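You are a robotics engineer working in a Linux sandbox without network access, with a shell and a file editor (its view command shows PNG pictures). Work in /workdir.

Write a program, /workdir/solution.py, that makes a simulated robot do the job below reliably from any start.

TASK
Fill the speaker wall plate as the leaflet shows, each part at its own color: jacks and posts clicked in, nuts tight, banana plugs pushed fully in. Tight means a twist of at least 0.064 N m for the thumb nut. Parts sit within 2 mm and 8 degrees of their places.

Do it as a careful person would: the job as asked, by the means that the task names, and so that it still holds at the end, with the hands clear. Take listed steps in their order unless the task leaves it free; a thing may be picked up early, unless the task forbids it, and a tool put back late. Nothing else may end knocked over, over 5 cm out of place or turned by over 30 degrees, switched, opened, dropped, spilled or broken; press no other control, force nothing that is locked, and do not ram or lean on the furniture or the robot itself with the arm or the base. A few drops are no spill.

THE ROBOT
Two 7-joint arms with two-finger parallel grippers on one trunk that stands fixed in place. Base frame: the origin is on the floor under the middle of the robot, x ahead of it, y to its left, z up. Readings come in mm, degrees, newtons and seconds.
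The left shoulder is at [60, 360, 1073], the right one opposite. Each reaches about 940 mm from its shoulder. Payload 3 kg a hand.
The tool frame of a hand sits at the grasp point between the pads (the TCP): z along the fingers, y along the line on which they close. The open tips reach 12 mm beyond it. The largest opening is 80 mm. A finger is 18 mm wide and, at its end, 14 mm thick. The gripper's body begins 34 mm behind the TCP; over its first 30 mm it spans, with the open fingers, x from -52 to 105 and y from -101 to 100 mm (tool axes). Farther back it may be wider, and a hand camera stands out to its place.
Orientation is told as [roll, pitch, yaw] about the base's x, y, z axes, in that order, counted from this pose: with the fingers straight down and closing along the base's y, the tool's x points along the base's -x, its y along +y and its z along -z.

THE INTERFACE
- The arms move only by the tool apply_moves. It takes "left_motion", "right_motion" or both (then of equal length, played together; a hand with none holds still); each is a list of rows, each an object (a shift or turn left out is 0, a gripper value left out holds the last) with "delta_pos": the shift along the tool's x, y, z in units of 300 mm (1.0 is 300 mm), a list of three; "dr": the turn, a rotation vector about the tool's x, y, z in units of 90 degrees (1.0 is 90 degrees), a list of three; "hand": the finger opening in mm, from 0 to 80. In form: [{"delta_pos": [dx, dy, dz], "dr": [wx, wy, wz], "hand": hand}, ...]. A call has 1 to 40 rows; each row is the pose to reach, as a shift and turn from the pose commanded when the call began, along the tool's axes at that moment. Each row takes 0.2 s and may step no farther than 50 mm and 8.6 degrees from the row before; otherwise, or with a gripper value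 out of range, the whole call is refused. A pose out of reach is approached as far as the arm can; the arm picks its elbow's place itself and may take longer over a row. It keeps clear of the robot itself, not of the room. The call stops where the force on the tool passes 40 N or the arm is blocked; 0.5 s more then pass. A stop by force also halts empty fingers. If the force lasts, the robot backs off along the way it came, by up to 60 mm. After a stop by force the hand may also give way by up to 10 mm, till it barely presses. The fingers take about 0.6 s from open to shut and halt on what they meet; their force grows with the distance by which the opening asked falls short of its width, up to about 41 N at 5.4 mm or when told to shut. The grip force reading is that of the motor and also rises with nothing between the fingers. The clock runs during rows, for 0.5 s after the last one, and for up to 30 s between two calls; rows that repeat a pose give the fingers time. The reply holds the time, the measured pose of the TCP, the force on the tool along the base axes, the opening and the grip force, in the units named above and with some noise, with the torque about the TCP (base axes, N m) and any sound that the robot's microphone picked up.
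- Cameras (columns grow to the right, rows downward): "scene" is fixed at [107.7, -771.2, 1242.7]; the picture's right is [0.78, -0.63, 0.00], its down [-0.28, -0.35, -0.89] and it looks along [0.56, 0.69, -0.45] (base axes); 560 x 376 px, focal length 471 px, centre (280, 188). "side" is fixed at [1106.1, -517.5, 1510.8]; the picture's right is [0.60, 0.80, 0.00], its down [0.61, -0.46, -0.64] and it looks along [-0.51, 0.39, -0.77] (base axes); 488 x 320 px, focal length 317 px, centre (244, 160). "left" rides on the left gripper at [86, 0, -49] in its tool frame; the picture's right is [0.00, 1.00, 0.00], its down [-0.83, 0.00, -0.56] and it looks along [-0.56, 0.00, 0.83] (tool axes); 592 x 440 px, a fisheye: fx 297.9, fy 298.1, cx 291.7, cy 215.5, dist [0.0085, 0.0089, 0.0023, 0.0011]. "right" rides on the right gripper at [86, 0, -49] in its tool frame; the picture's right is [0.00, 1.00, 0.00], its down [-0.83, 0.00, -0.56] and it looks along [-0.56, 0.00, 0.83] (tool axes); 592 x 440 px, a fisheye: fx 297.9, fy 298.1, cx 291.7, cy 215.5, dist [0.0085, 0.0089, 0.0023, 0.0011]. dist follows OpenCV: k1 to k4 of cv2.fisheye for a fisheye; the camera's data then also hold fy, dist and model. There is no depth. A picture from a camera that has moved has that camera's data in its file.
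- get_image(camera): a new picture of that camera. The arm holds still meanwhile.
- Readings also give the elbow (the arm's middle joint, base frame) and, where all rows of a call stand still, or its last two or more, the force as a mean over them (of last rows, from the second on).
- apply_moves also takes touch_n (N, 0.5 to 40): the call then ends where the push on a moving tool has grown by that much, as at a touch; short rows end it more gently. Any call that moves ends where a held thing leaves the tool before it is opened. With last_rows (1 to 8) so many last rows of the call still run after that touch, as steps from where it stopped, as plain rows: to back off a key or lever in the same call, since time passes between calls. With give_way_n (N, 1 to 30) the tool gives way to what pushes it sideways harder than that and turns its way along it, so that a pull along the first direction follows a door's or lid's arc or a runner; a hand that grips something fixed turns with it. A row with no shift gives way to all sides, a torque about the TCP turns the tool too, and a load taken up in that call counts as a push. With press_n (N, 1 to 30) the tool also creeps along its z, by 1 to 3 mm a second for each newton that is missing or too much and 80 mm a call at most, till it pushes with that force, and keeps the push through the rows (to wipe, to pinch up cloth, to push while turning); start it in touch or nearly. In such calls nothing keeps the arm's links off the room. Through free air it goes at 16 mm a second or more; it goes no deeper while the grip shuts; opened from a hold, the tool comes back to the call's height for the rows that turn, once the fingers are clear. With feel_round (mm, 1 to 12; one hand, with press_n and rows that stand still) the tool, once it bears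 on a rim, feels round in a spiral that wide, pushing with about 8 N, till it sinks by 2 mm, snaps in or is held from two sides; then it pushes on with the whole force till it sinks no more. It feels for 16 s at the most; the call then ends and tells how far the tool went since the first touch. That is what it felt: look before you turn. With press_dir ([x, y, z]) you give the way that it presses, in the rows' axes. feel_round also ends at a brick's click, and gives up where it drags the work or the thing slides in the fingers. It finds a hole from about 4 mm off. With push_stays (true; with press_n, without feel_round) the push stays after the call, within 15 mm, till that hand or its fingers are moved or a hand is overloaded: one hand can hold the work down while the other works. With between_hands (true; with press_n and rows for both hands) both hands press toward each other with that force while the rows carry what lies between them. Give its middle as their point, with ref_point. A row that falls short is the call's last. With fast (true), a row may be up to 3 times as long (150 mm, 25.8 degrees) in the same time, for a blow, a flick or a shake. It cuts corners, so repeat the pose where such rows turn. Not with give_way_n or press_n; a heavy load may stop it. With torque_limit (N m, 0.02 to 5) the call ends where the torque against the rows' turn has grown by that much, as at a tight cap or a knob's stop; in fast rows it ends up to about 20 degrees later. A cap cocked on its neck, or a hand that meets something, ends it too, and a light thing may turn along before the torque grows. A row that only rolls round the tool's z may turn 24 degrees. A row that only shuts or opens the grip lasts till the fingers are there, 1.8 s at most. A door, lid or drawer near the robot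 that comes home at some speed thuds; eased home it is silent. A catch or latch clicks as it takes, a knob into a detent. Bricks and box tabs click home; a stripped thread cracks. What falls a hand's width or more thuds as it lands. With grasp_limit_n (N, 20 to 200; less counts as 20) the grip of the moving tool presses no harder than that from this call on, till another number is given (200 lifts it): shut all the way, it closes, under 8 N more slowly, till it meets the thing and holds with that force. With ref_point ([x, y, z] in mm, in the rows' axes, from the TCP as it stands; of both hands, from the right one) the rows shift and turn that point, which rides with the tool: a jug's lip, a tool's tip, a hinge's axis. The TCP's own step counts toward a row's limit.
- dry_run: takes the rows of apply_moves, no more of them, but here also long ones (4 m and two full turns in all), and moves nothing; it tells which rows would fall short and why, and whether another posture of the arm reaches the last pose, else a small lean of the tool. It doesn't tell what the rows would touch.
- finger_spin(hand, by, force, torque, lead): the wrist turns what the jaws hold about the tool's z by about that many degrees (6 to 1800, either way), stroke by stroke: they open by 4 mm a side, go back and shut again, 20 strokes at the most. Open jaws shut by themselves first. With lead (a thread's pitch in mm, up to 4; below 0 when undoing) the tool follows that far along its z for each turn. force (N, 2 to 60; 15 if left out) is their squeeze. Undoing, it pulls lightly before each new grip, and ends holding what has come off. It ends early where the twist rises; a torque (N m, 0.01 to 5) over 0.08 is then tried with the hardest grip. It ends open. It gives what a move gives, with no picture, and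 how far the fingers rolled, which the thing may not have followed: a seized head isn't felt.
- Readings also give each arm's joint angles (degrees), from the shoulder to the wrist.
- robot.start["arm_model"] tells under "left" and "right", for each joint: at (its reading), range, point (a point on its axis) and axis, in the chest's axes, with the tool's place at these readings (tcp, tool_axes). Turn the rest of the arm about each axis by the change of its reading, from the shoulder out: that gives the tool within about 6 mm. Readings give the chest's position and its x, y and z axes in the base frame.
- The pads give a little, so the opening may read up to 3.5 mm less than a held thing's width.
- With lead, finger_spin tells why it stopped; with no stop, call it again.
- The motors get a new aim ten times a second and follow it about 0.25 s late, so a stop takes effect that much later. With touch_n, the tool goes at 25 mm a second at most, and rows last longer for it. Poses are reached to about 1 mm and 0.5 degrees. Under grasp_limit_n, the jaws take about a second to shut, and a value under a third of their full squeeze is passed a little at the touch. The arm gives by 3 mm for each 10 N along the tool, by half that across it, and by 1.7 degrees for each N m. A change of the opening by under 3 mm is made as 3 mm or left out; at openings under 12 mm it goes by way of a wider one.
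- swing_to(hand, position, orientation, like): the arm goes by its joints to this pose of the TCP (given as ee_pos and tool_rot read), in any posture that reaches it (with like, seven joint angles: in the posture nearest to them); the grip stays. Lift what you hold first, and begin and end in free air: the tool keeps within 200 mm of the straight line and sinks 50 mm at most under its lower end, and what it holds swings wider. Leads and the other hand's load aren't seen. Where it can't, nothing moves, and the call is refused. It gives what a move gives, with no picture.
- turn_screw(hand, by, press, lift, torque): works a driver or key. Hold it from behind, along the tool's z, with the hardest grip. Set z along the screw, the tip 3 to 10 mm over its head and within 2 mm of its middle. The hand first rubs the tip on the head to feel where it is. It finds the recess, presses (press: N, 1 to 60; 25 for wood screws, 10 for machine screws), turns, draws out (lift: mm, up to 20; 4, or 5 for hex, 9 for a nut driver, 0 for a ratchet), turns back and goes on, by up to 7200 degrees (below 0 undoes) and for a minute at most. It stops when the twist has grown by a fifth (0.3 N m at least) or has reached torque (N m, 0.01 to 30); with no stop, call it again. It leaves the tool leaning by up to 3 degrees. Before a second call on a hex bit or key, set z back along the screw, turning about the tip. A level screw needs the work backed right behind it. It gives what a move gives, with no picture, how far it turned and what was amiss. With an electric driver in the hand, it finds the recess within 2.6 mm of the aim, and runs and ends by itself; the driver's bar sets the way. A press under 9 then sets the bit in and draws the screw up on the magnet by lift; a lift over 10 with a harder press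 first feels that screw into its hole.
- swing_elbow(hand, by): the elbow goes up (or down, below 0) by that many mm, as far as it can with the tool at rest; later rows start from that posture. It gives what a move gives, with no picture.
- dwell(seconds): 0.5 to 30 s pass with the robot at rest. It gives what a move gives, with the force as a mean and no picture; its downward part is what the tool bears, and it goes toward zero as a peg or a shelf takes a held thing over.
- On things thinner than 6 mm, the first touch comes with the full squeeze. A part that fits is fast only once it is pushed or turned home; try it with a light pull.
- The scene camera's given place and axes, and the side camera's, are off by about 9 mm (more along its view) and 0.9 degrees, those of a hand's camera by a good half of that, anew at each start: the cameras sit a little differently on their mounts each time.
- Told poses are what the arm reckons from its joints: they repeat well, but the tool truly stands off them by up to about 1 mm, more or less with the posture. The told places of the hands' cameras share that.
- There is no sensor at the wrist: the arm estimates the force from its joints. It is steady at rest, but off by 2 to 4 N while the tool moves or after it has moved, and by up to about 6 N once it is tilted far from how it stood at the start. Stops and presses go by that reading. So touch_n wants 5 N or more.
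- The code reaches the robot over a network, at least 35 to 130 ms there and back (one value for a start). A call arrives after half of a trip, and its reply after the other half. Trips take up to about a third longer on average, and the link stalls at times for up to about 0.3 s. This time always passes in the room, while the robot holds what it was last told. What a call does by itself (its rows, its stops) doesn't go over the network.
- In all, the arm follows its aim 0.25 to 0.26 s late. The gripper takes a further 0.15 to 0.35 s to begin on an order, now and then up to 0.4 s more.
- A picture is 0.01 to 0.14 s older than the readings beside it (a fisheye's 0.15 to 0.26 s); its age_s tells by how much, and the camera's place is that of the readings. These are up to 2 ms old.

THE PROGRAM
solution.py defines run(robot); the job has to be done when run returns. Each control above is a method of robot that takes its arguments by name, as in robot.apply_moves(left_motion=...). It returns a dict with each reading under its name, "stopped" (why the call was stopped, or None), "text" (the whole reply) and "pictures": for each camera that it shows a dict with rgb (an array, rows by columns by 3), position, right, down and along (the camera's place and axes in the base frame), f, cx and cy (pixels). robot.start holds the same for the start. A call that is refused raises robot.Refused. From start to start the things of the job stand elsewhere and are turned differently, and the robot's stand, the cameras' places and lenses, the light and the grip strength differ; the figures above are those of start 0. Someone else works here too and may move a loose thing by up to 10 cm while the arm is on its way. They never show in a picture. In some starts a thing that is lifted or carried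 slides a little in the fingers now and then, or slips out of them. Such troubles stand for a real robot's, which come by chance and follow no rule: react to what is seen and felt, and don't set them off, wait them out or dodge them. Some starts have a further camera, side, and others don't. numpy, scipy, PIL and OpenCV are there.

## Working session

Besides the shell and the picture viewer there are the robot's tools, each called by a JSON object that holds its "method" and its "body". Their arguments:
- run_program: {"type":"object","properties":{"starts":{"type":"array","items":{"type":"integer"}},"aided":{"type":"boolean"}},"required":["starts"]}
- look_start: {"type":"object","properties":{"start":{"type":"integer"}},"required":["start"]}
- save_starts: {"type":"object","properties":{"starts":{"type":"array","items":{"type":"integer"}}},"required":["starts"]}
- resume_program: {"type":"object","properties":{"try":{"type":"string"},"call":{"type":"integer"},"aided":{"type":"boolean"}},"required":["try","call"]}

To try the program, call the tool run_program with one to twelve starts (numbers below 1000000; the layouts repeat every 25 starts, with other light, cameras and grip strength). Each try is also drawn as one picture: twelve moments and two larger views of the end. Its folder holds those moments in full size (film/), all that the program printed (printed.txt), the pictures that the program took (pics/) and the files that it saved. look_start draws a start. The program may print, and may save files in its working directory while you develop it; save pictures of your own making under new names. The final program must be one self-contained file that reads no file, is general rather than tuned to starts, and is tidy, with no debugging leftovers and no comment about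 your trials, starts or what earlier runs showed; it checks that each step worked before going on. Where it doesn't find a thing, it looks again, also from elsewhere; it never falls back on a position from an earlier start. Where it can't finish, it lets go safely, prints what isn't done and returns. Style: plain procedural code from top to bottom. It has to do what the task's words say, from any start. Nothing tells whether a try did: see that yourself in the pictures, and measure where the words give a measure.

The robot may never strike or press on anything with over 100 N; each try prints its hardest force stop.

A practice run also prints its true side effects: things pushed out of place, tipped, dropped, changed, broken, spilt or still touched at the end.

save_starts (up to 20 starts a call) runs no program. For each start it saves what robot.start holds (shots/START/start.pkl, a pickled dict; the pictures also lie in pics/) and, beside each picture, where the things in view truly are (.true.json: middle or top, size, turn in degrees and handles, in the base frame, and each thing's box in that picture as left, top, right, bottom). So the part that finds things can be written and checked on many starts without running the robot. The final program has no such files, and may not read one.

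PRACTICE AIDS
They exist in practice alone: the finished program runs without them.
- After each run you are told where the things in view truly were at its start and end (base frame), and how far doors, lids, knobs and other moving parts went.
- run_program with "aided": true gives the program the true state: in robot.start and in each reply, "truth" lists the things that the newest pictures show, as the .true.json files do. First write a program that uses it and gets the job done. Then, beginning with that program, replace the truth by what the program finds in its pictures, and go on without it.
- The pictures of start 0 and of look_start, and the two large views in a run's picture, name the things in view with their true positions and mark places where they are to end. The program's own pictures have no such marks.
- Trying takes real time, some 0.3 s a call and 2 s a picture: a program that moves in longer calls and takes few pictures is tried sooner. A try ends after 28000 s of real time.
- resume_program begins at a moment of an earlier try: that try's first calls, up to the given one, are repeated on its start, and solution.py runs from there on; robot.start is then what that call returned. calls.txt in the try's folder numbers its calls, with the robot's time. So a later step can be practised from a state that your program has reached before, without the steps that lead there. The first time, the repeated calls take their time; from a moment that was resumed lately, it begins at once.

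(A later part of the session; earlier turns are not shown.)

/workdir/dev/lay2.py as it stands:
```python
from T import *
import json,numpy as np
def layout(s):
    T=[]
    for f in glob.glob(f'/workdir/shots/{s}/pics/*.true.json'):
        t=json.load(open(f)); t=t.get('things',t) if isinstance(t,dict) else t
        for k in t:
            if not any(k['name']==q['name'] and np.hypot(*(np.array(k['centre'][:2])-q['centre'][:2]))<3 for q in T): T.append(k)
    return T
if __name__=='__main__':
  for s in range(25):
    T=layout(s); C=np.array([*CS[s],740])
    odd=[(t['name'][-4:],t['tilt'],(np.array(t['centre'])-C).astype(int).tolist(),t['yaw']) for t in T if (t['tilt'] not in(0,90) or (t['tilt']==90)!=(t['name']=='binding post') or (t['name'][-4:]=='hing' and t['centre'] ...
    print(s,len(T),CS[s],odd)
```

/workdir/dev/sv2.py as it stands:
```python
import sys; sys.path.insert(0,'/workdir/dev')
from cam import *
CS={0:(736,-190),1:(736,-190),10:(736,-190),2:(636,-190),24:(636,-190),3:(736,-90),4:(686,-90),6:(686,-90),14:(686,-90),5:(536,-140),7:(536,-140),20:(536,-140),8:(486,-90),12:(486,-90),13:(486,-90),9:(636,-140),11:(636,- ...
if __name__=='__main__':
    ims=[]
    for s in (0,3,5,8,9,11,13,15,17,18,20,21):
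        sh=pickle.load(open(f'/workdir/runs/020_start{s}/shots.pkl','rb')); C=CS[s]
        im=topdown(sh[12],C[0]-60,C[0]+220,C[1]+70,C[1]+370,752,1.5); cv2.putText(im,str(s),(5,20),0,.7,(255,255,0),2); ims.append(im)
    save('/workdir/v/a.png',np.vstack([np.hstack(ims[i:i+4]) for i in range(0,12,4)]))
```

```bash
cd /workdir; cat src/20_sight.py src/30_plate.py
```

```text
# ------------------------------------------------------------------ cameras

def view_of(picture, correction=np.zeros(6)):
    """A picture with its camera's pose, corrected by a shift and a turn in the camera's axes."""
    axes = np.stack([picture["right"], picture["down"], picture["along"]], 1).astype(float)
    view = Record(rgb=np.ascontiguousarray(picture["rgb"]), dist=picture.get("dist"),
                  focal=np.array([picture["f"], picture.get("fy", picture["f"])]),
                  centre=np.array([picture["cx"], picture["cy"]]) - 0.5,
                  told=(np.array(picture["position"], float), Rotation.from_matrix(axes).as_matrix()),
                  screens=[], tints=None)
    view.smooth = cv2.GaussianBlur(np.sqrt(view.rgb.astype(np.float32) * 255 + 500), (0, 0), 0.6)
    return corrected(view, correction)


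def corrected(view, correction):
    eye, axes = view.told
    return Record(**{**vars(view), "eye": eye + axes @ correction[:3], "axes": axes @ turn(correction[3:])})


def project(view, points):
    x, y, z = np.moveaxis((points - view.eye) @ view.axes, -1, 0)
    if view.dist is None:
        scale = 1 / np.maximum(z, 1e-3)
    else:
        r = np.hypot(x, y) + 1e-9
        angle = np.arctan2(r, z)
        scale = angle * np.polyval([*view.dist[::-1], 1], angle * angle) / r
    return np.stack([x * scale, y * scale], -1) * view.focal + view.centre


def sample(image, pixels, how=cv2.INTER_LINEAR):
    """The image's values at a grid of pixel positions."""
    return cv2.remap(image, pixels.astype(np.float32), None, how)


def trace(eye, rays, thing, shrink=0.0):
    """For each ray: at what multiple of its length it first meets the thing, and on which colour."""
    eye, rays = (eye - thing.p) @ thing.R, thing.R.T @ rays.T + 1e-9
    depth, colour = np.full(rays.shape[1], np.inf), np.zeros(rays.shape[1], int)
    flat = rays[0] ** 2 + rays[1] ** 2
    for solid in thing.solids:
        start, half = eye - solid.centre, solid.half - shrink
        if half[2] <= 0:
            continue
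        middle, span = -start[:, None] / rays, half[:, None] / np.abs(rays)
        if solid.round:
            closest = -(start[0] * rays[0] + start[1] * rays[1]) / flat
            square = closest ** 2 - (start[0] ** 2 + start[1] ** 2 - half[0] ** 2) / flat
            middle[:2], span[:2] = closest, np.sign(square) * np.sqrt(np.abs(square))
        enter, leave = (middle - span).max(0), (middle + span).min(0)
        hit = (enter < leave) & (enter > 0) & (enter < depth)
        depth[hit], colour[hit] = enter[hit], solid.colour
    return depth, colour


def in_sight(view, points, screens=()):
    """Which points the view shows: inside its picture, and behind neither a hand nor the screens."""
    flat = points.reshape(-1, 3)
    pixels, size = project(view, flat), np.array(view.rgb.shape[1::-1])
    seen = ((pixels > 4) & (pixels < size - 5)).all(1)
    if view.dist is not None:
        seen &= norm(pixels - view.centre, axis=1) < 0.525 * size[0]
    for screen in [*view.screens, *screens]:
        seen[seen] = trace(view.eye, flat[seen] - view.eye, screen, 0.15)[0] > 1
    return seen.reshape(points.shape[:-1])


def level_grid(centre, half_x, half_y, cell, R=EYE):
    """Points on a level plane: rows run along x, columns along y."""
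    xs, ys = (np.arange(-round(half / cell), round(half / cell) + 1) * cell for half in (half_x, half_y))
    return centre + xs[:, None, None] * R[:, 0] + ys[None, :, None] * R[:, 1]


# ------------------------------------------------------------------ colours

def ramp(values, none, full):
    return np.clip((values - none) / (full - none), 0, 1)


def chroma(rgb):
    logs = np.log(rgb + 12)
    return logs - logs.mean(-1, keepdims=True)


def balance(view, kit):
    """What white and the table look like to this camera, from a view of the plate."""
    def median(points, screens):
        return np.median(sample(view.rgb, project(view, points))[in_sight(view, points, screens)], 0)

    white = median(level_grid(kit.p + PLATE_TOP * Z, 50, 78, 4, kit.R), [])
    table = median(level_grid(kit.p, 130, 180, 6, kit.R), [body(FIXTURES, kit.p, kit.R)])
    return np.r_[white / white.mean(), chroma(table * white.mean() / white)]


def tint(view, light):
    """Gives the view a map for each colour: how well each pixel shows it, from 0 to 1."""
    rgb = (cv2.GaussianBlur(view.rgb.astype(np.float32), (0, 0), 0.7) / light[:3]).astype(np.float32)
    hue, rich, bright = cv2.split(cv2.cvtColor(rgb + 5, cv2.COLOR_RGB2HSV))

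    def shade(middle, width, least):
        return ramp(np.abs(wrap(hue - middle)), width + 9, width) * ramp(rich, least - 0.12, least) * ramp(bright, 16, 32)

    maps = np.zeros((TABLE + 1, *hue.shape), np.float32)
    table_hue = cv2.cvtColor(np.exp(light[None, None, 3:]).astype(np.float32), cv2.COLOR_RGB2HSV)[0, 0]
    maps[BLUE] = shade(219, 14, 0.57 if abs(table_hue[0] - 219) > 30 else max(0.5, table_hue[1] + 0.24))
    maps[TABLE] = ramp(norm(chroma(rgb) - light[3:], axis=2), 0.22, 0.12) * ramp(bright, 22, 42) * (1 - maps[BLUE])
    maps[RED] = shade(2, 12, 0.5)
    maps[GREEN] = shade(135, 28, 0.38)
    maps[PURPLE] = shade(268, 20, 0.4)
    maps[GOLD] = shade(43, 15, 0.33) * ramp(bright, 25, 55)
    maps[WOOD] = shade(40, 12, 0.18) * ramp(rich + bright / 1100, 0.8, 0.68)
    maps[LIT_WOOD] = maps[WOOD] * ramp(bright, 70, 110)
    maps[WHITE] = ramp(rich, 0.24, 0.14) * ramp(bright, 70, 130)
    maps[SHINE] = np.maximum(maps[GOLD], ramp(rich, 0.5, 0.3) * ramp(rgb[..., 0], 200, 235))
    coloured = maps[[TABLE, RED, GREEN, PURPLE, BLUE]].max(0)
    maps[BLACK] = ramp(bright, 120, 80) * (1 - np.maximum(coloured, maps[GOLD] * ramp(bright, 45, 80)))
    maps[HOLE] = ramp(bright, 150, 80) * (1 - maps[[GREEN, PURPLE, BLUE]].max(0))
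    maps[INK] = ramp(rgb.min(2), 250, 60)
    view.tints = maps
    return view


# ------------------------------------------------------------------ fitting shapes to edges

def outline(thing, eye, spacing=1.5):
    """Points on the thing's edges and contours as seen from the eye, with their tangents."""
    eye = (eye - thing.p) @ thing.R
    points, tangents = [], []

    def line(middle, axis, half):
        count = int(min(2 * half / spacing, 16))
        steps = (np.arange(count) - (count - 1) / 2) * 1.8 * half / max(count, 1)
        points.append(middle + steps[:, None] * EYE[axis])
        tangents.append(np.tile(EYE[axis], (count, 1)))

    for solid in thing.solids:
        centre, half = solid.centre, solid.half
        levels = (1, -1) if half[2] > 0.1 else (1,)
        if solid.round:
            count = int(np.clip(2 * np.pi * half[0] / spacing, 10, 32))
            angles = np.arange(count) * 2 * np.pi / count
            spokes = np.stack([np.cos(angles), np.sin(angles), 0 * angles], 1)
            for side in levels:
                points.append(centre + half[0] * spokes + side * half[2] * Z)
                tangents.append(np.cross(Z, spokes))
            away = level(eye - centre)
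            aside = math.degrees(math.acos(min(1, half[0] / (norm(away) + 1e-9))))
            for side in (1, -1):
                line(centre + half[0] * turn(side * aside * Z) @ unit(away), 2, half[2])
        else:
            for i in (1, -1):
                for j in levels:
                    line(centre + half * [0, i, j], 0, half[0])
                    line(centre + half * [i, 0, j], 1, half[1])
                    line(centre + half * [i, j, 0], 2, half[2])
    return np.vstack(points), np.vstack(tangents)


def find_edges(view, thing, reach, screens=()):
    """Searches the picture across each visible edge of the thing, up to reach pixels either way.

    Gives the edge points in the thing's frame, the pixels found for them, the directions
    across the edges, and how clear each edge is (0 to 1).
    """
    local, tangents = outline(thing, view.eye)
    points, tangents = local @ thing.R.T + thing.p, tangents @ thing.R.T
    seen = in_sight(view, points, [thing, *screens])
    local, points, tangents = local[seen], points[seen], tangents[seen]
    if not len(points):
        return local, np.zeros((0, 2)), np.zeros((0, 2)), np.zeros(0)
    rays = points - view.eye
    aside = 0.2 * unit(np.cross(tangents, rays))
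    before, after = (trace(view.eye, rays + side * aside, thing)[1] for side in (-1, 1))
    pixels = project(view, points)
    along = unit(project(view, points + 0.1 * tangents) - pixels)
    across = project(view, points + aside) - pixels
    across = unit(across - along * (across * along).sum(1, keepdims=True))

    steps = np.arange(-reach - 2, reach + 2.01, 0.25)
    lines = pixels[:, None] + steps[:, None] * across[:, None]
    rows = np.arange(len(lines))
    slope = norm(4 * ndimage.gaussian_filter1d(sample(view.smooth, lines, cv2.INTER_CUBIC), 2, 1, 1), axis=2)
    tints = np.stack([sample(tint, lines) for tint in view.tints])
    change = 12 * ndimage.gaussian_filter1d(tints[after, rows] - tints[before, rows], 4, 1, 1)
    fitting = np.where((before == after)[:, None], 0.3, np.clip(change, 0, 1))
    merit = np.minimum(slope / 25, 1.5) * fitting * np.exp(-0.5 * (steps / reach) ** 2)
    peak = np.zeros(slope.shape, bool)
    peak[:, 4:-4] = ((slope >= np.roll(slope, 1, 1)) & (slope > np.roll(slope, -1, 1)))[:, 4:-4]
    best = np.clip((merit * peak).argmax(1), 1, len(steps) - 2)
    left, top, right = (slope[rows, best + i] for i in (-1, 0, 1))
    offset = steps[best] + 0.125 * np.clip((left - right) / (left - 2 * top + right - 1e-9), -1, 1)
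    return local, pixels + offset[:, None] * across, across, np.minimum(3 * (merit * peak)[rows, best], 1)


def edge_errors(view, p, R, edges):
    local, pixels, across, clearness = edges
    return ((project(view, local @ R.T + p) - pixels) * across).sum(1) * clearness


def settle(thing, views, spread, reaches=(4, 3, 2, 1.5), screens=(), frame=EYE):
    """The thing, moved until its edges lie on those in the views.

    spread tells how far it may plausibly shift along, and turn about, the frame's axes.
    The result's match is the share of its edges that were found where they belong.
    """
    spread = np.array(spread, float)

    def moved(x):
        step = x * spread
        return thing.p + frame @ step[:3], turn(frame @ step[3:]) @ thing.R

    def errors(x):
        p, R = moved(x)
        return np.concatenate([edge_errors(view, p, R, found) for view, found in zip(views, edges)])

    def softened(x):
        e = errors(x) / (0.3 * reach)
        return np.r_[1.5 * x, np.sign(e) * np.sqrt(np.log1p(e * e))]

    x = np.zeros(6)
    for reach in reaches:
        edges = [find_edges(view, body(thing.solids, *moved(x)), reach, screens) for view in views]
        x = least_squares(softened, x, max_nfev=8).x
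    clearness = np.concatenate([found[3] for found in edges])
    close = np.abs(errors(x)) < 0.8 * clearness
    p, R = moved(x)
    return Record(**{**vars(thing), "p": p, "R": R, "match": (clearness * close).sum() / max(len(close), 20)})


# ------------------------------------------------------------------ finding the plate

def plate_pattern(yaw, cell):
    """The plate and its cradle as seen from straight above, in rough colours."""
    kit = body(PLATE + CRADLE + MARKS + OPENINGS, np.zeros(3), turn(yaw * Z))
    fine = level_grid(PLATE_TOP * Z, 60, 90, cell / 3)
    colours = trace(1e5 * Z, fine.reshape(-1, 3) - 1e5 * Z, kit)[1].reshape(fine.shape[:2])
    shades = np.full(TABLE + 1, 0.3, np.float32)
    shades[[WHITE, WOOD, HOLE]] = 1.0, 0.55, 0.1
    return cv2.blur(shades[colours], (3, 3))[::3, ::3]


def match_plate(view, centre, half, heights, patterns, cell):
    """The best place for the plate in one view: its score, the kit's origin and its yaw."""
    pale = cv2.GaussianBlur(view.rgb.min(2).astype(np.float32), (0, 0), 0.7)
    best = (0.0, None, None)
    for height in heights:
        grid = level_grid(level(centre) + (height + PLATE_TOP) * Z, half + 60, half + 90, cell)
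        above = sample(pale, project(view, grid))
        above += 8 * (np.indices(above.shape).sum(0) % 2)  # keeps blank areas from matching
        for yaw, pattern in patterns.items():
            scores = cv2.matchTemplate(above, pattern, cv2.TM_CCOEFF_NORMED)
            row, column = np.unravel_index(scores.argmax(), scores.shape)
            if scores[row, column] > best[0]:
                middle = grid[row + pattern.shape[0] // 2, column + pattern.shape[1] // 2]
                best = (scores[row, column], middle - PLATE_TOP * Z, yaw)
    return best


def fit_marks(view, kit, reaches=(4, 3, 2, 1.5), spread=(9, 9, 9, 3, 3, 3)):
    """The kit's pose as the printed marks on the plate give it in one view."""
    marks = body(MARKS + [box(PLATE_TOP - 0.1, PLATE_TOP, 500, 500, WHITE)], kit.p, kit.R)
    return settle(marks, [view], spread, reaches)


def calibrate(sightings, table_height=None):
    """The kit's pose and each hand camera's correction that best explain all sightings of the marks.

    A sighting is a hand, its view and the marks' pose in that view.
    """
    hands = sorted({hand for hand, _, _ in sightings})
    edges = [find_edges(view, marks, 1.5) for _, view, marks in sightings]
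    first = sightings[0][2]
    mount = np.array([4, 4, 7, 0.4, 0.4, 0.4])
    wobble = np.array([0.4, 0.4, 0.4, 0.06, 0.06, 0.06])

    def unpack(x):
        corrections = dict(zip(hands, x[4:4 + 6 * len(hands)].reshape(-1, 6) * mount))
        p = first.p + x[:3] if table_height is None else level(first.p + x[:3]) + table_height * Z
        return (p, turn((heading(first.R[:, 0]) + x[3]) * Z), corrections,
                x[4 + 6 * len(hands):].reshape(-1, 6) * wobble)

    def errors(x):
        p, R, corrections, wobbles = unpack(x)
        return np.concatenate([x[4:]] + [
            1.5 * edge_errors(corrected(view, corrections[hand] + off), p, R, found)
            for (hand, view, _), found, off in zip(sightings, edges, wobbles)])

    x = least_squares(errors, np.zeros(4 + 6 * len(hands) + 6 * len(sightings)), loss="soft_l1", f_scale=2).x
    p, R, corrections, _ = unpack(x)
    return body(FIXTURES, p, R), corrections
```

```bash
cd /workdir; cat src/40_parts.py; cat dev/T.py; cat dev/t12.py
```

```text
# ------------------------------------------------------------------ finding the parts

LEAFLET_WIDTH, LEAFLET_LEAN = 405, 27
LOOK_ALIKES = {GOLD: [WOOD, LIT_WOOD], SHINE: [WOOD, LIT_WOOD, WHITE], WHITE: [WHITE], BLACK: [HOLE, INK], HOLE: [HOLE]}


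def ground(kit, points):
    """The height of the kit's top surface over the table, at each point."""
    local = (points - kit.p) @ kit.R
    height = np.zeros(points.shape[:-1])
    for solid in FIXTURES:
        over = (np.abs(local - solid.centre) < solid.half)[..., :2].all(-1)
        height = np.maximum(height, over * (solid.centre[2] + solid.half[2]))
    return height


def evidence(view, grid, scenery):
    """For each colour, how much the view speaks for it and against the scenery at the grid's points.

    Also gives how much it could speak for it at most, and how deep the scenery lies along the rays to it.
    """
    rays = grid.reshape(-1, 3) - view.eye
    depth, behind = np.full(len(rays), np.inf), np.full(len(rays), TABLE)
    for thing in scenery:
        reached, colour = trace(view.eye, rays, thing)
        behind, depth = np.where(reached < depth, colour, behind), np.minimum(depth, reached)
    depth, behind = depth.reshape(grid.shape[:2]), behind.reshape(1, *grid.shape[:2])
    pixels = project(view, grid)
    tints = np.stack([sample(tint, pixels) for tint in view.tints])
    seen = in_sight(view, grid) & (depth > 1)
    telling = np.ones(tints.shape, np.float32) * seen
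    for colour, alike in LOOK_ALIKES.items():
        telling[colour] *= np.where(np.isin(behind[0], alike), 0.3, 1)
    return (tints - np.maximum(np.take_along_axis(tints, behind, 0), 0.3 * (1 - tints))) * seen, telling, depth


def table_map(views, grid, screens):
    """Where some view shows bare table at the grid's points, how white the rest is, and what is seen at all."""
    bare, white, count = 0, 0, 0
    for view in views:
        pixels = project(view, grid)
        seen = in_sight(view, grid, screens) & (unit(view.eye - grid)[..., 2] > 0.4)
        bare = np.maximum(bare, cv2.blur(sample(view.tints[TABLE], pixels) * seen, (2, 2)))
        white, count = white + sample(view.tints[WHITE], pixels) * seen, count + seen
    return bare > 0.6, white / np.maximum(count, 1), count > 0


def largest(mask):
    labels, count = ndimage.label(mask)
    return labels == 1 + np.bincount(labels.ravel(), minlength=2)[1:].argmax()


def find_leaflet(grid, bare, white, kit):
    """The leaflet as a slab that leans back from its foot, the long straight front of a white area."""
    sheet = ~bare & (white > 0.5) & ((grid - kit.p) @ kit.R[:, 0] > 75)
    fronts = grid[1:][sheet[1:] & ndimage.binary_dilation(bare, iterations=1)[:-1] & ~sheet[:-1]]
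    best = fronts[:0]
    for yaw in np.arange(-25, 25.1, 1.0) if len(fronts) else []:
        depth = fronts @ turn(yaw * Z) @ kit.R[:, 0]
        near = np.abs(depth - depth[:, None]) < 3.5
        row = fronts[near[near.sum(1).argmax()]]
        best = row if len(row) > len(best) else best
    if len(best) < 30:
        return []
    along = np.linalg.svd(best - best.mean(0))[2][0]
    along *= np.sign(along @ kit.R[:, 1])
    ends = np.sort((best - best.mean(0)) @ along)[[1, -2]]
    half = max(np.ptp(ends), 2 * LEAFLET_WIDTH - np.ptp(ends)) / 2 + 8
    R = axes_from(np.cross(along, Z), Z) @ turn(LEAFLET_LEAN * Y)
    return [body([box(-10, 285, 60, half, WHITE, 58)], best.mean(0) + along * ends.mean(), R)]


def surroundings(views, kit):
    """The table's extent in the kit's frame, and everything bulky that stands on it."""
    cell = 4
    grid = level_grid(kit.p + kit.R @ [60, -40, 0], 380, 520, cell, kit.R)
    bare, white, _ = table_map(views, grid, [kit])
    bulky = find_leaflet(grid, bare, white, kit)
    bare, _, seen = table_map(views, grid, [kit, *bulky])
    top = (grid[largest(ndimage.binary_opening(bare, iterations=2))] - kit.p) @ kit.R
    low, high = np.percentile(top[:, :2], [0.1, 99.9], axis=0)
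    local = ((grid - kit.p) @ kit.R)[..., :2]
    taken = seen & ~bare & ((local > low + cell) & (local < high - cell)).all(-1)
    labels, count = ndimage.label(ndimage.binary_opening(taken, np.ones((8, 8))))
    for label in range(1, count + 1):
        patch = ndimage.binary_dilation(labels == label, iterations=3, mask=taken)
        (x, y), sides, yaw = cv2.minAreaRect(local[patch].astype(np.float32))
        height = 45 if max(sides) < 120 else 150
        bulky.append(body([box(0, height, sides[0] / 2 + cell, sides[1] / 2 + cell)],
                          kit.p + kit.R @ [x, y, 0], kit.R @ turn(yaw * Z)))
    return (low, high), bulky


def likely_places(views, kit, scenery, region, colours):
    """Places in the region (a level grid) where the views agree on a spot of one of the colours."""
    grid = region + (ground(kit, region)[..., None] + 10) * Z
    total, count = 0, 0.1
    for view in views:
        maps, telling, _ = evidence(view, grid, scenery)
        weight = np.minimum((250 * unit(view.eye - grid)[..., 2] / norm(grid - view.eye, axis=2)) ** 4, 2)
        total, count = total + maps * weight, count + telling[OTHER] * weight
    cell = norm(region[0, 0] - region[0, 1])
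    for colour in colours:
        mean = np.maximum(total[colour] / count, 0)
        wide = ndimage.gaussian_filter(mean, 16 / cell)
        spots = ndimage.gaussian_filter(mean, 3.5 / cell) - wide
        peaks = (spots == ndimage.maximum_filter(spots, int(24 / cell))) & (spots > 0.16) & (spots > 1.3 * wide)
        for row, column in sorted(np.argwhere(peaks), key=lambda at: -spots[tuple(at)])[:30]:
            yield colour, grid[row, column]


def resting_poses(kind, colour, place, kit):
    """The ways in which a part can rest with its middle at this place."""
    poses = []
    for tilt in KINDS[kind].tilts:
        yaws = range(0, 360, 15) if tilt % 180 else range(0, 90, 15) if kind == "jack" else [0]
        for yaw in yaws:
            part = part_at(kind, colour, place, turn(yaw * Z) @ turn(tilt * Y))
            height = kit.p[2] + ground(kit, place) + overhang(part.solids, part.R[2])
            poses.append(placed(part, level(2 * place - middle_of(part)) + height * Z, part.R))
    return poses


def rack_places(kit, kind):
    return [kit.p + kit.R @ [*slot, KINDS[kind].in_rack] for slot in SLOTS.get(kind, [])]


def is_racked(kit, part):
    return part.R[2, 2] > 0.9 and any(norm(part.p - p) < 5 for p in rack_places(kit, part.kind))


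def best_guess(guesses, views, scenery, reach=9.0):
    """The guess, shifted sideways by up to reach, that the views support best.

    Its support is the area that speaks for it, its share how much of each main colour is there.
    """
    cell = 1.5
    margin = round(reach / cell)
    grid = level_grid(np.mean([middle_of(guess) for guess in guesses], 0), 33 + margin * cell, 33 + margin * cell, cell)
    inner = np.s_[margin:len(grid) - margin, margin:len(grid) - margin]
    sights = [evidence(view, grid, scenery) for view in views]
    best = None
    for guess in guesses:
        found, area, spill = {}, {}, 0
        for view, (maps, telling, behind) in zip(views, sights):
            depth, colours = (a.reshape(grid[inner].shape[:2]) for a in
                              trace(view.eye, grid[inner].reshape(-1, 3) - view.eye, guess))
            slant = unit(view.eye - guess.p)[2] * cell ** 2
            for colour in {solid.colour for solid in guess.solids}:
                mask = slant * ((colours == colour) & (depth < behind[inner]))
                found[colour] = found.get(colour, 0) + correlate(maps[colour], mask)
                area[colour] = area.get(colour, 0) + (mask * telling[colour][inner]).sum()
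            halo = slant * (cv2.dilate(np.uint8(colours > 0), np.ones((7, 7))) > (colours > 0))
            spill = spill + correlate(np.maximum(maps[guess.colour], 0), halo)
        support = (sum(found.values()) - 0.5 * spill) / len(views)
        at = np.unravel_index(support.argmax(), support.shape)
        if best is None or support[at] > best.support:
            whole = sum(area.values()) + 1e-6
            best = placed(guess, guess.p + cell * np.array([at[0] - margin, at[1] - margin, 0]), guess.R)
            best.support = support[at]
            best.share = min([support[at] * len(views) / whole]
                             + [0.25 + found[c][at] / area[c] for c in area if area[c] > 0.2 * whole])
    return best


def correlate(image, mask):
    return cv2.matchTemplate(image.astype(np.float32), mask.astype(np.float32), cv2.TM_CCORR)


def closest_views(views, place, scenery, count=3):
    seeing = [view for view in views if in_sight(view, place + 6 * np.array([X, -X, Y, -Y]), scenery).all()]
    return sorted(seeing, key=lambda view: norm(view.eye - place) / unit(view.eye - place)[2])[:count]


def refine(part, views, kit, scenery):
    """The part with its pose fitted to its edges. Away from the kit it can only rest as it was guessed to."""
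    if is_racked(kit, part):
        spread = (2, 2, 0.4, 1.5, 1.5, 3)
    elif distance_to(kit, middle_of(part)[None])[0] < (14 if abs(part.R[2, 2]) > 0.9 else 24):
        spread = (3, 3, 1, 6, 6, 8)
    else:
        spread = (3, 3, 0.3, *[2 if part.kind == "jack" and abs(part.R[2, 2]) < 0.9 else 0.5] * 2, 8)
    return settle(part, views, spread, screens=scenery)


def detect(views, kit, scenery, low, high, wanted):
    """The loose parts that the views show between two corners, given in the kit's frame.

    wanted lists the kind and colour of each part that may be there.
    """
    def inside(place):
        local = ((place - kit.p) @ kit.R)[:2]
        return ((local > low) & (local < high)).all()

    region = level_grid(kit.p + kit.R @ [*(low + high) / 2, 0], *(high - low) / 2 + 8, 2.5, kit.R)
    colours = {colour for _, colour in wanted} | ({SHINE} if any(kind == "nut" for kind, _ in wanted) else set())
    options = [([part_at(kind, colour, p, kit.R)], 1.5) for kind, colour in set(wanted)
               for p in rack_places(kit, kind) if inside(p)]
    options += [(resting_poses(kind, colour, place, kit), 9)
                for spot, place in likely_places(views, kit, scenery, region, colours) if inside(place)
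                for kind, colour in set(wanted) if colour == spot or (kind, spot) == ("nut", SHINE)]
    guesses = []
    for poses, reach in options:
        near = closest_views(views, middle_of(poses[0]), scenery)
        if near:
            guesses.append((best_guess(poses, near, scenery, reach), near))
    parts, wanted = [], list(wanted)
    for guess, near in sorted(guesses, key=lambda pair: -pair[0].support * max(pair[0].share, 0)):
        if guess.share > 0.3 and inside(middle_of(guess)) and (guess.kind, guess.colour) in wanted and all(
                distance_to(part, middle_of(guess)[None])[0] > 4 for part in parts):
            wanted.remove((guess.kind, guess.colour))
            parts.append(refine(guess, near, kit, scenery))
    detect.guesses = guesses  #D
    return parts
import sys,pickle,time,glob; sys.path.insert(0,'/workdir/dev')
from sv2 import CS
from cam import save
def load(*names):
    g=sys._getframe(1).f_globals
    for f in sorted(glob.glob('/workdir/src/*.py')):
        if not names or any(f.split('/')[-1].startswith(n) for n in names): exec(compile(open(f).read(),f,'exec'),g)
    g['np'].set_printoptions(precision=2,suppress=True,linewidth=200)
S12=(0,3,5,8,9,11,13,15,17,18,20,21)
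def shots(s): return pickle.load(open(f'/workdir/runs/020_start{s}/shots.pkl','rb'))
def truth(s): return pickle.load(open(f'/workdir/runs/020_start{s}/start.pkl','rb'))['truth']
def sheet(ims,w,f='/workdir/v/a.png'):
    import numpy as np
    ims=list(ims)
    while len(ims)%w: ims.append(ims[0]*0)
    save(f,np.vstack([np.hstack(ims[i:i+w]) for i in range(0,len(ims),w)]))
from fs import *
from lay2 import layout
ALL=[(k,c) for k in KINDS for c in KINDS[k].colours]
TN={'binding post':'post','thumb nut':'nut','insulating bushing':'bushing','banana plug':'plug'}
MID={'post':.5,'nut':8.6,'bushing':.8,'plug':6.5}
ims=[]; out={}
for s in map(int,sys.argv[1].split(',')):
    V,kit=tinted(s); t0=time.time(); (lo,hi),bulky=surroundings(V,kit); t1=time.time()
    l2,h2=np.maximum(lo+3,[-260,-450]),np.minimum(hi+2,[280,400])
    region=level_grid(kit.p+kit.R@[*(l2+h2)/2,0],*(h2-l2)/2,2.5,kit.R)
    parts=detect(V,kit,[kit,*bulky],l2,h2,ALL); out[s]=(kit,(lo,hi),bulky,parts,[g for g,_ in detect.guesses])
    msg=[]; errs=[]
    for t in layout(s):
        k=TN[t['name']]; c=np.array(t['centre']); cand=[p for p in parts if p.kind==k]
        p=min(cand,key=lambda p:norm(p.p-c),default=None); e=p.p+p.R[:,2]*MID[k]-c if p else np.ones(3)*99
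        tilt=math.degrees(math.acos(p.R[2,2])) if p else 0
        if norm(e)>2 or abs(tilt-t['tilt'])>5: msg.append(f"{k}{(c-kit.p).astype(int)} e{e} tilt {tilt:.0f}/{t['tilt']}")
        else: errs.append(e)
    rest=[g for g,_ in detect.guesses if all(distance_to(p,middle_of(g)[None])[0]>4 for p in parts)]
    print(s,len(parts),'t %.1f %.1f'%(t1-t0,time.time()-t1),'n',len(detect.guesses),'minshare %.2f minmatch %.2f'%(min(p.share for p in parts),min(p.match for p in parts)),'false %.2f'%max([g.share for g in rest]+[-1]),'err',np.mean(errs,0),np.std(errs,0),msg)
    g=level_grid(kit.p+[40,-40,0],300,460,2); acc=[]
    im=np.zeros((*g.shape[:2],3)); w=np.zeros(g.shape[:2])+1e-9
    for v in V:
        k=in_sight(v,g)*(unit(v.eye-g)[...,2]/norm(v.eye-g,axis=2)*200)**8; im+=sample(v.rgb,project(v,g))*k[...,None]; w+=k
    im=(im/w[...,None]).astype(np.uint8)
    for b in bulky+parts:
        P,_=outline(b,b.p+[0,0,1e4],.5); P=P@b.R.T+b.p; q=((P-g[0,0])/2).round().astype(int); q=q[(q[:,0]>=0)&(q[:,0]<g.shape[0])&(q[:,1]>=0)&(q[:,1]<g.shape[1])]
        for a in q: cv2.circle(im,(int(a[1]),int(a[0])),0 if hasattr(b,'kind') else 1,(255,255,0) if hasattr(b,'kind') else (255,0,255),-1)
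    ims.append(im[::-1,::-1])
sheet(ims,min(4,len(ims))); pickle.dump(out,open('det.pkl','wb'))
```

```bash
cd /workdir/dev; cat base1.py; cat fs.py; cat lay2.py; cat t14.py t15.py; ls -t e*.py | head -5; ls ../start0/pics ../shots/0 ../shots/0/pics
```

```text
import math, time, pickle
import numpy as np
import cv2
from scipy.spatial.transform import Rotation as Rot
np.set_printoptions(precision=1,suppress=True,linewidth=200)
DOWN=np.diag([-1.,1.,-1.])
class S: pass
def rot(rpy): return Rot.from_euler('xyz',rpy,degrees=True).as_matrix()@DOWN
def pose(h): return np.array(S.r[h+'_ee_pos'],float), rot(S.r[h+'_tool_rot'])
KNOWN=('clock','left_','right_','chest','left joints','right joints')
def log(tag,h,p=None,R=None):
    q,Q=pose(h)
    extra=[l for l in S.r['text'].split('\n') if not l.startswith(KNOWN)]
    e='' if p is None else 'err %s %s'%(q-p,Rot.from_matrix(Q@R.T).as_rotvec(degrees=True))
    print(S.n,tag,h[0],q,e,'F',S.r[h+'_contact_force'],'Tz',S.r[h+'_torque'][2],'o',S.r[h+'_opening'],S.r[h+'_grasp_force'],'t',S.r['clock'],'rt %.0f'%(time.time()-S.t0),extra or '',file=S.f,flush=True)
def rows_to(h,p,R,hand=None,step=45,turn=8,hold=0):
    p0,R0=S.cmd[h]
    d=R0.T@(np.asarray(p,float)-p0); w=Rot.from_matrix(R0.T@R).as_rotvec(degrees=True)
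    n=max(1,int(np.ceil(max(np.linalg.norm(d)/step,np.linalg.norm(w)/turn))))
    rows=[]
    for i in list(range(1,n+1))+[n]*hold:
        r={'delta_pos':(d*i/n/300).tolist(),'dr':(w*i/n/90).tolist()}
        if hand is not None: r['hand']=float(hand)
        rows.append(r)
    return rows
def go(h,p,R=None,hand=None,step=45,turn=8,hold=0,tag='go',**kw):
    R=S.cmd[h][1] if R is None else R; p=np.array(p,float)
    S.r=S.robot.apply_moves(**{h+'_motion':rows_to(h,p,R,hand,step,turn,hold)},**kw); S.n+=1
    S.cmd[h]=(p,R)
    log(tag,h,p,R)
    if S.r['stopped'] or 'press_n' in kw: S.cmd[h]=pose(h)
    return S.r
def rel(h,d,**kw): return go(h,S.cmd[h][0]+d,**kw)
def grip(h,w,**kw): return rel(h,[0,0,0],hand=w,tag='grip',**kw)
def call(name,h,**kw):
    S.r=getattr(S.robot,name)(hand=h,**kw); S.n+=1; log(name,h); S.cmd[h]=pose(h)
def shot(h,name=None):
    r=S.robot.get_image(camera=h); S.n+=1
    p=dict(r['pictures'][h]); p['cam']=h
    p['last']={k:v for k,v in S.r.items() if k not in('pictures','text')}
    S.shots.append(p); pickle.dump(S.shots,open('shots.pkl','wb'))
    return p
def init(robot):
    S.robot=robot; S.r=robot.start; S.shots=[]; S.n=0; S.t0=time.time(); S.f=open('log.txt','w')
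    S.cmd={h:pose(h) for h in('left','right')}
def frame(x,z):
    x=np.array(x,float);z=np.array(z,float);return np.stack([x,np.cross(z,x),z],1)
def fine(h,p,R=None,n=3,**kw):
    R=S.cmd[h][1] if R is None else R; p=np.array(p,float)
    go(h,p,R,**kw)
    for _ in range(n):
        q,Q=pose(h)
        if np.linalg.norm(q-p)<.25:break
        S.cmd[h]=(q,Q); go(h,p,R,tag=' fine')
    S.cmd[h]=pose(h)[0],R
def truth(h,near,r=40):
    q=S.robot.get_image(camera=h); S.n+=1
    p=dict(q['pictures'][h]); p['cam']=h
    p['last']={k:v for k,v in S.r.items() if k not in('pictures','text','truth')}
    S.shots.append(p); pickle.dump(S.shots,open('shots.pkl','wb'))
    t=q.get('truth')
    if isinstance(t,dict): t=t.get('things',t)
    try:
        for k in t:
            if np.hypot(*(np.array(k['centre'][:2])-near[:2]))<r: print('   T',{a:b for a,b in k.items() if a not in('box','size')},file=S.f,flush=True)
    except Exception as e: print('   T?',str(t)[:600],file=S.f,flush=True)
def resume(robot):
    S.robot=robot; S.r=robot.apply_moves(right_motion=[{}]); S.shots=[]; S.n=0; S.t0=time.time(); S.f=open('log.txt','w')
    S.cmd={h:pose(h) for h in('left','right')}
def roll(h,a,step=8,hold=0,**kw):
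    n=int(np.ceil(abs(a)/step))
    S.r=S.robot.apply_moves(**{h+'_motion':[{'dr':[0,0,a*min(i+1,n)/n/90]} for i in range(n+hold)]},**kw); S.n+=1
    log('roll%d yaw %.1f'%(a,S.r[h+'_tool_rot'][2]),h)
    p,R=S.cmd[h]; S.cmd[h]=(p,R@Rot.from_rotvec([0,0,a],degrees=True).as_matrix())
    if S.r['stopped']: S.cmd[h]=p,rot([0,0,S.r[h+'_tool_rot'][2]])
def meanT(h,n=8):
    T=[];F=[]
    for _ in range(n):
        r=S.robot.dwell(seconds=.5); T.append(r[h+'_torque']); F.append(r[h+'_contact_force'])
        if 'heard' in r['text']: print('   heard in dwell',r['text'][-60:],file=S.f)
    T=np.array(T); print('   meanT %s sd %s F %s yaw %s'%(np.round(T.mean(0),3).tolist(),np.round(T.std(0),3).tolist(),np.mean(F,0),r[h+'_tool_rot']),file=S.f,flush=True)
def sync(h): S.cmd[h]=pose(h)[0],S.cmd[h][1]
from T import *
load()
cal=pickle.load(open('/workdir/dev/cal.pkl','rb'))
def views(s,idx=range(13)):
    sh=shots(s); V=[]
    for i in idx:
        h=sh[i]['cam']; v=view_of(sh[i],cal[s][2][h]); L=sh[i]['last']; v.hand=h
        v.screens=[body(hand_shape(L[h+'_opening']),L[h+'_ee_pos'],Rotation.from_euler('xyz',L[h+'_tool_rot'],degrees=True).as_matrix()@DOWN)]
        v.pic=sh[i]; V.append(v)
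    return V
def plain(view,thing,reach,screens=()):
    local,tang=outline(thing,view.eye); P,T=local@thing.R.T+thing.p,tang@thing.R.T
    seen=in_sight(view,P,[thing,*screens]); uv=project(view,P); a=unit(project(view,P+.1*T)-uv); n=np.stack([a[:,1],-a[:,0]],1)
    steps=np.arange(-reach-2,reach+2.01,.25); lines=uv[:,None]+steps[:,None]*n[:,None]
    sl=norm(4*ndimage.gaussian_filter1d(sample(view.smooth,lines,cv2.INTER_CUBIC),2,1,1),axis=2)
    pk=(sl>=np.roll(sl,1,1))&(sl>np.roll(sl,-1,1)); pk[:,:4]=pk[:,-4:]=0
    m=np.minimum(sl/25,1.5)*pk*np.exp(-.5*(steps/reach)**2); b=np.clip(m.argmax(1),1,len(steps)-2); r=np.arange(len(b))
    l,t,rr=(sl[r,b+i] for i in(-1,0,1)); off=steps[b]+.125*np.clip((l-rr)/(l-2*t+rr-1e-9),-1,1)
    return uv+off[:,None]*n,n,np.minimum(m[r,b],1)*seen
def fitshape(f,x,V,reaches=(4,3,2,1.5),screens=(),prior=.1):
    x=np.array(x,float); x0=x.copy()
    for reach in reaches:
        th=f(x); ob=[]
        for v in V:
            u,n,w=plain(v,th,reach,screens); loc,_=outline(th,v.eye)
            J=[]
            for k in range(len(x)):
                t2=f(x+1e-6*np.eye(len(x))[k]); l2,_=outline(t2,v.eye)
                J.append(((project(v,l2@t2.R.T+t2.p)-project(v,loc@th.R.T+th.p))*n).sum(1)/1e-6 if len(l2)==len(loc) else 0*w)
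            ob.append((np.array(J).T*w[:,None],((project(v,loc@th.R.T+th.p)-u)*n).sum(1)*w))
        J=np.vstack([o[0] for o in ob]); e=np.concatenate([o[1] for o in ob])
        x=x+least_squares(lambda d:np.r_[J@d+e,prior*(x+d-x0)],0*x,loss='cauchy',f_scale=reach/4).x
    return x
def crop(v,th,size=240,screens=()):
    P,_=outline(th,v.eye,1.); P=P@th.R.T+th.p; uv=project(v,P); c=(uv.min(0)+uv.max(0))/2; s=min(6,size/(np.ptp(uv,axis=0).max()+14))
    im=cv2.warpAffine((255*(v.rgb/255.)**.75).astype(np.uint8),np.array([[s,0,size/2-s*c[0]],[0,s,size/2-s*c[1]]]),(size,size),flags=cv2.INTER_CUBIC)
    for q in uv[in_sight(v,P,[th,*screens])]:
        q=np.round((q-c)*s+size/2).astype(int); im[q[1]:q[1]+2,q[0]:q[0]+2]=(0,255,255)
    return im[::-1,::-1].copy()
def tinted(s):
    V=views(s); kit=body(FIXTURES+MARKS+OPENINGS+RACK_HOLES+RACK_TOPS,*cal[s][:2])
    for h,idx in(('right',(0,1,2,3)),('left',(6,7,8,9))):
        light=np.median([balance(V[i],kit) for i in idx],0)
        for v in V:
            if v.hand==h: tint(v,light)
    return V,kit
from T import *
import json,numpy as np
def layout(s):
    T=[]
    for f in glob.glob(f'/workdir/shots/{s}/pics/*.true.json'):
        t=json.load(open(f)); t=t.get('things',t) if isinstance(t,dict) else t
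        for k in t:
            if not any(k['name']==q['name'] and np.hypot(*(np.array(k['centre'][:2])-q['centre'][:2]))<3 for q in T): T.append(k)
    return T
if __name__=='__main__':
  for s in range(25):
    T=layout(s); C=np.array([*CS[s],740])
    odd=[(t['name'][-4:],t['tilt'],(np.array(t['centre'])-C).astype(int).tolist(),t['yaw']) for t in T if (t['tilt'] not in(0,90) or (t['tilt']==90)!=(t['name']=='binding post') or (t['name'][-4:]=='hing' and t['centre'][2]!=747) or (t['name'][-4:]==' nut' and t['centre'][2]!=748))]
    print(s,len(T),CS[s],odd)
from fs import *
out=pickle.load(open('det.pkl','rb')); ims=[]
for s in S12:
    kit,_,bulky,parts,G=out[s]; V=views(s)
    for p in parts:
        if p.kind=='jack':
            v=closest_views(V,middle_of(p),[kit])[0]; im=crop(v,p,200,[kit]); cv2.putText(im,f"{s} {math.degrees(math.acos(p.R[2,2])):.0f} {p.share:.2f}",(3,14),0,.5,(255,255,0)); ims.append(im)
sheet(ims,9)
from fs import *
out=pickle.load(open('det.pkl','rb')); R_={}
for s in S12:
    kit,_,bulky,parts,G=out[s]; V=views(s)
    for p in parts:
        near=closest_views(V,middle_of(p),[kit],5)
        if len(near)<4 or p.match<.4 or norm(near[2].eye-p.p)>260: continue
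        mv=lambda x:(p.p+x[:3],turn(x[3:6])@p.R); tilt=math.degrees(math.acos(p.R[2,2]))
        if p.kind=='jack' and 70<tilt<100:
            n=[] if p.colour==BLUE else [16.1,3.9]
            f=lambda x:body([box(-x[6],0,x[7],x[8]),box(0,x[9],x[10],x[11])]+([rod(x[9],x[12],x[13])] if n else []),*mv(x)); x0=[17.6,7.7,7.7,8.1,9.5,9.5]+n
        elif p.kind=='post' and tilt>70:
            f=lambda x:body([rod(-x[6],0,x[7]),rod(0,x[8],x[9]),rod(x[8],x[10],x[11])],*mv(x)); x0=[22.1,3.2,9.4,8.5,23.1,4.1]
        elif p.kind=='nut':
            f=lambda x:body([rod(0,x[6],x[7]),rod(x[6],x[8],x[9]),rod(x[8],x[8]+.05,x[10])],level(p.p+x[:3])+740*Z,EYE); x0=[15.1,8.6,17.2,8.2,3.3]
        elif p.kind=='bushing' and tilt<3:
            f=lambda x:body([rod(0,x[6],x[7]),rod(x[6],x[8],x[9]),rod(x[8],x[8]+.05,x[10])],level(p.p+x[:3])+740*Z,EYE); x0=[6.2,6.4,14.1,10.5,3.5]
        elif p.kind=='plug':
            f=lambda x:body([rod(20,x[6],x[7]),rod(x[6],x[8],x[9])],level(p.p+x[:3])+740*Z,EYE); x0=[25.1,5,52.1,6.2]
        else: continue
        x=fitshape(f,[0]*6+x0,near,screens=[kit],reaches=(4,3,3,2,2,1.5)); b=f(x)
        if p.kind=='jack': print(s,NAMES[p.colour],x[6:],'z %.1f tilt %.1f'%(b.p[2]-740,math.degrees(math.acos(b.R[2,2]))))
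        else: R_.setdefault(p.kind,[]).append(np.r_[x[6:],b.p[2]-740])
for k,r in R_.items(): print(k,len(r),np.median(r,0),np.std(r,0))
e28.py
e27.py
e26.py
e25.py
e24.py
../shots/0:
pics
start.pkl

../shots/0/pics:
000_left.json
000_left.png
000_left.true.json
000_right.json
000_right.png
000_right.true.json
000_scene.json
000_scene.png
000_scene.true.json
000_side.json
000_side.png
000_side.true.json

../start0/pics:
000_left.json
000_left.png
000_right.json
000_right.png
000_scene.json
000_scene.png
000_side.json
000_side.png
```

View /workdir/start0/pics/000_scene.png

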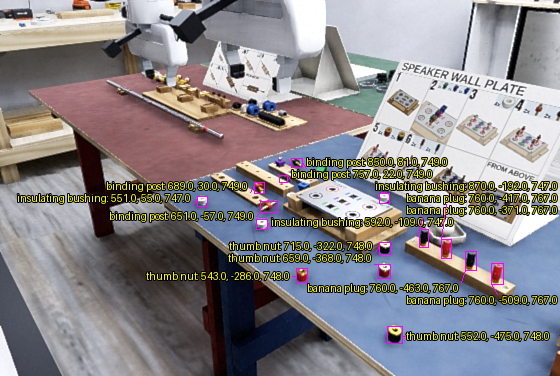

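View /workdir/start0/pics/000_left.png

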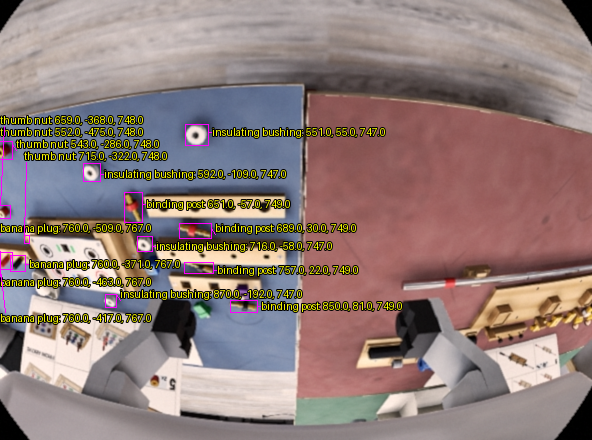

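```bash
cd /workdir/dev; cat > t16.py <<'E'
from T import *
from lay2 import layout
import numpy as np
for s in range(25):
    T=layout(s); C=np.array([*CS[s],740]); d={}
    for t in T:
        c=(np.array(t['centre'])-C).astype(int); k=t['name'].split()[-1][:4]
        if k=='plug': d.setdefault(k,[]).append('R' if t['tilt']==0 else 'L'); continue
        if k=='post' and t['tilt']==0: d.setdefault(k,[]).append('R'); continue
        d.setdefault(k,[]).append('R' if k=='bush' and c[2]>8 else f"{c[0]},{c[1]}"+(f"@{t['yaw']}" if k=='post' else ''))
    print(s,CS[s],' | '.join(k+' '+' '.join(d[k]) for k in sorted(d) if k!='plug'))
E
python3 t16.py; cat e28.py | head -60
```

```text
0 (736, -190) bush -144,81 -20,132 -185,245 134,-2 | nut -21,-132 -184,-285 -193,-96 -77,-178 | post 21,212@-114.0 114,271@-103.0 -85,133@10.0 -47,220@73.0
1 (736, -190) bush 29,236 -84,113 -131,218 11,-134 | nut -59,-242 -6,-364 -68,-131 -160,-266 | post R 10,361@145.0 -10,142@165.0 R
2 (636, -190) bush -154,88 -27,133 -39,315 -50,235 | nut -78,-111 -41,-337 -19,-203 61,-262 | post R 139,356@150.0 47,141@133.0 R
3 (736, -90) bush -111,41 65,328 -191,-33 37,-128 | nut -104,-126 89,-342 -118,-61 -171,-242 | post R -45,349@-161.0 13,134@150.0 19,272@-118.0
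4 (686, -90) bush -152,83 131,195 -137,278 -57,256 | nut -145,-210 -123,-294 -52,-176 73,-187 | post 35,188@85.0 35,326@-13.0 13,145@-177.0 25,271@103.0
5 (536, -140) bush -157,249 106,326 100,-9 -116,177 | nut 70,-201 -91,-420 -30,-172 -109,-273 | post 36,221@-87.0 -55,235@-117.0 R R
6 (686, -90) bush -88,58 -45,161 -73,-49 124,67 | nut 53,-130 -4,-359 -92,-104 -62,-171 | post R 28,326@-85.0 22,180@75.0 24,267@139.0
7 (536, -140) bush -157,217 128,106 -52,148 93,13 | nut -97,-224 -76,-323 -44,-181 -155,-160 | post R R -46,203@-79.0 17,267@114.0
8 (486, -90) bush 133,133 197,277 -159,-6 -198,51 | nut -169,-222 -44,-352 -162,-58 -35,-281 | post 14,219@-106.0 -43,350@10.0 -75,139@-161.0 15,315@-94.0
9 (636, -140) bush R -131,98 -115,303 -81,-145 | nut -171,-170 -51,-221 -79,-14 -153,-241 | post 22,244@80.0 -123,354@15.0 5,142@29.0 24,289@47.0
10 (736, -190) bush -111,73 137,326 -172,166 -197,48 | nut -152,-186 -118,-284 -38,-256 -105,-161 | post 31,171@109.0 29,317@-179.0 R R
11 (636, -240) bush -118,95 -138,299 -139,-15 82,339 | nut -190,-156 87,-237 -88,-113 -28,-326 | post R -56,322@63.0 25,204@61.0 19,287@-119.0
12 (486, -90) bush -106,131 86,26 115,134 -111,-178 | nut 90,-252 -31,-356 -76,-48 -44,-305 | post R 107,313@2.0 -19,137@-7.0 23,257@-64.0
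13 (486, -90) bush 126,196 91,14 -86,29 -87,75 | nut -96,-116 -188,-297 -157,-170 58,-252 | post 30,236@67.0 -53,263@-56.0 26,138@-113.0 27,281@-131.0
14 (686, -90) bush 113,298 -132,26 -125,95 -6,-132 | nut -143,-82 -21,-342 -14,-176 -158,-256 | post 34,225@84.0 20,344@-124.0 28,124@70.0 R
15 (736, -40) bush 18,161 -94,40 -167,281 -186,158 | nut -72,-222 -104,-323 -90,-109 -173,-247 | post 24,250@74.0 R 92,45@143.0 R
16 (686, -190) bush 20,191 186,271 -163,-39 -108,39 | nut -42,-244 -200,-342 -130,-108 -39,-145 | post -148,204@-93.0 46,314@127.0 8,133@144.0 19,263@-117.0
17 (586, -90) bush 104,41 169,288 -183,13 -47,174 | nut 85,-155 -177,-209 -21,-162 -93,-207 | post R R -16,126@-10.0 24,298@-131.0
18 (486, -190) bush 146,330 125,268 122,118 -111,-126 | nut -109,-238 70,-321 47,-135 -38,-257 | post R -44,346@13.0 15,181@97.0 R
19 (686, -190) bush R -120,126 -203,227 107,16 | nut -71,-227 -54,-395 -106,-186 -25,-248 | post R -133,327@-138.0 31,128@169.0 -41,281@110.0
20 (536, -140) bush -149,142 -54,239 99,266 87,76 | nut -14,-161 -147,-280 -31,-229 -171,-214 | post -59,185@-85.0 83,330@37.0 23,161@35.0 R
21 (636, -90) bush -164,221 -131,3 -179,91 -126,-43 | nut -130,-124 -107,-280 -79,-136 -124,-208 | post 16,237@95.0 29,333@-10.0 10,140@-162.0 R
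22 (686, -190) bush -119,122 -122,194 -178,230 130,230 | nut -174,-130 -92,-342 -170,-50 -128,-186 | post R R 29,169@-123.0 R
23 (686, -190) bush 29,246 -58,283 -121,85 -192,-155 | nut -22,-213 -140,-231 -5,-136 -85,-156 | post R 30,316@-147.0 -19,142@146.0 -140,171@-86.0
24 (636, -190) bush -56,252 -97,76 31,245 -90,-97 | nut -17,-133 63,-279 -105,-35 -21,-201 | post R R 19,183@-107.0 37,289@-94.0
def run(robot):
    init(robot); L,R='left','right'
    P=np.array([480,-160,1000.])
    go(R,P,rot([0,0,0]),hand=30)
    look=np.array([0,-1.,0]); up=np.array([0,0,1.]); a=np.radians(34)
    z=look*np.cos(a)-up*np.sin(a); x=-(look*np.sin(a)+up*np.cos(a))
    z=look*np.cos(a)+np.array([1.,0,0])*np.sin(a); x=-look*np.sin(a)+np.array([1.,0,0])*np.cos(a); 
    z=look*np.cos(a)+np.array([-1.,0,0])*np.sin(a); x=-look*np.sin(a)+np.array([-1.,0,0])*np.cos(a)
    Rl=frame(x,z); cam=P+[0,290,36]
    go(L,[420,330,1050],rot([0,0,0]))
    call('swing_to',L,position=list(cam-Rl@[86,0,-49]),orientation=list(Rot.from_matrix(Rl@DOWN).as_euler('xyz',degrees=True)))
    for yaw in (0,45,90,135,0,-45,-90,-135):
        go(R,P,rot([0,0,yaw]),hold=1); shot(L)
    go(R,P,rot([0,0,-90]),hand=80,hold=4); shot(L)
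    go(R,P,rot([0,0,-90]),hand=0,hold=6); shot(L)
```

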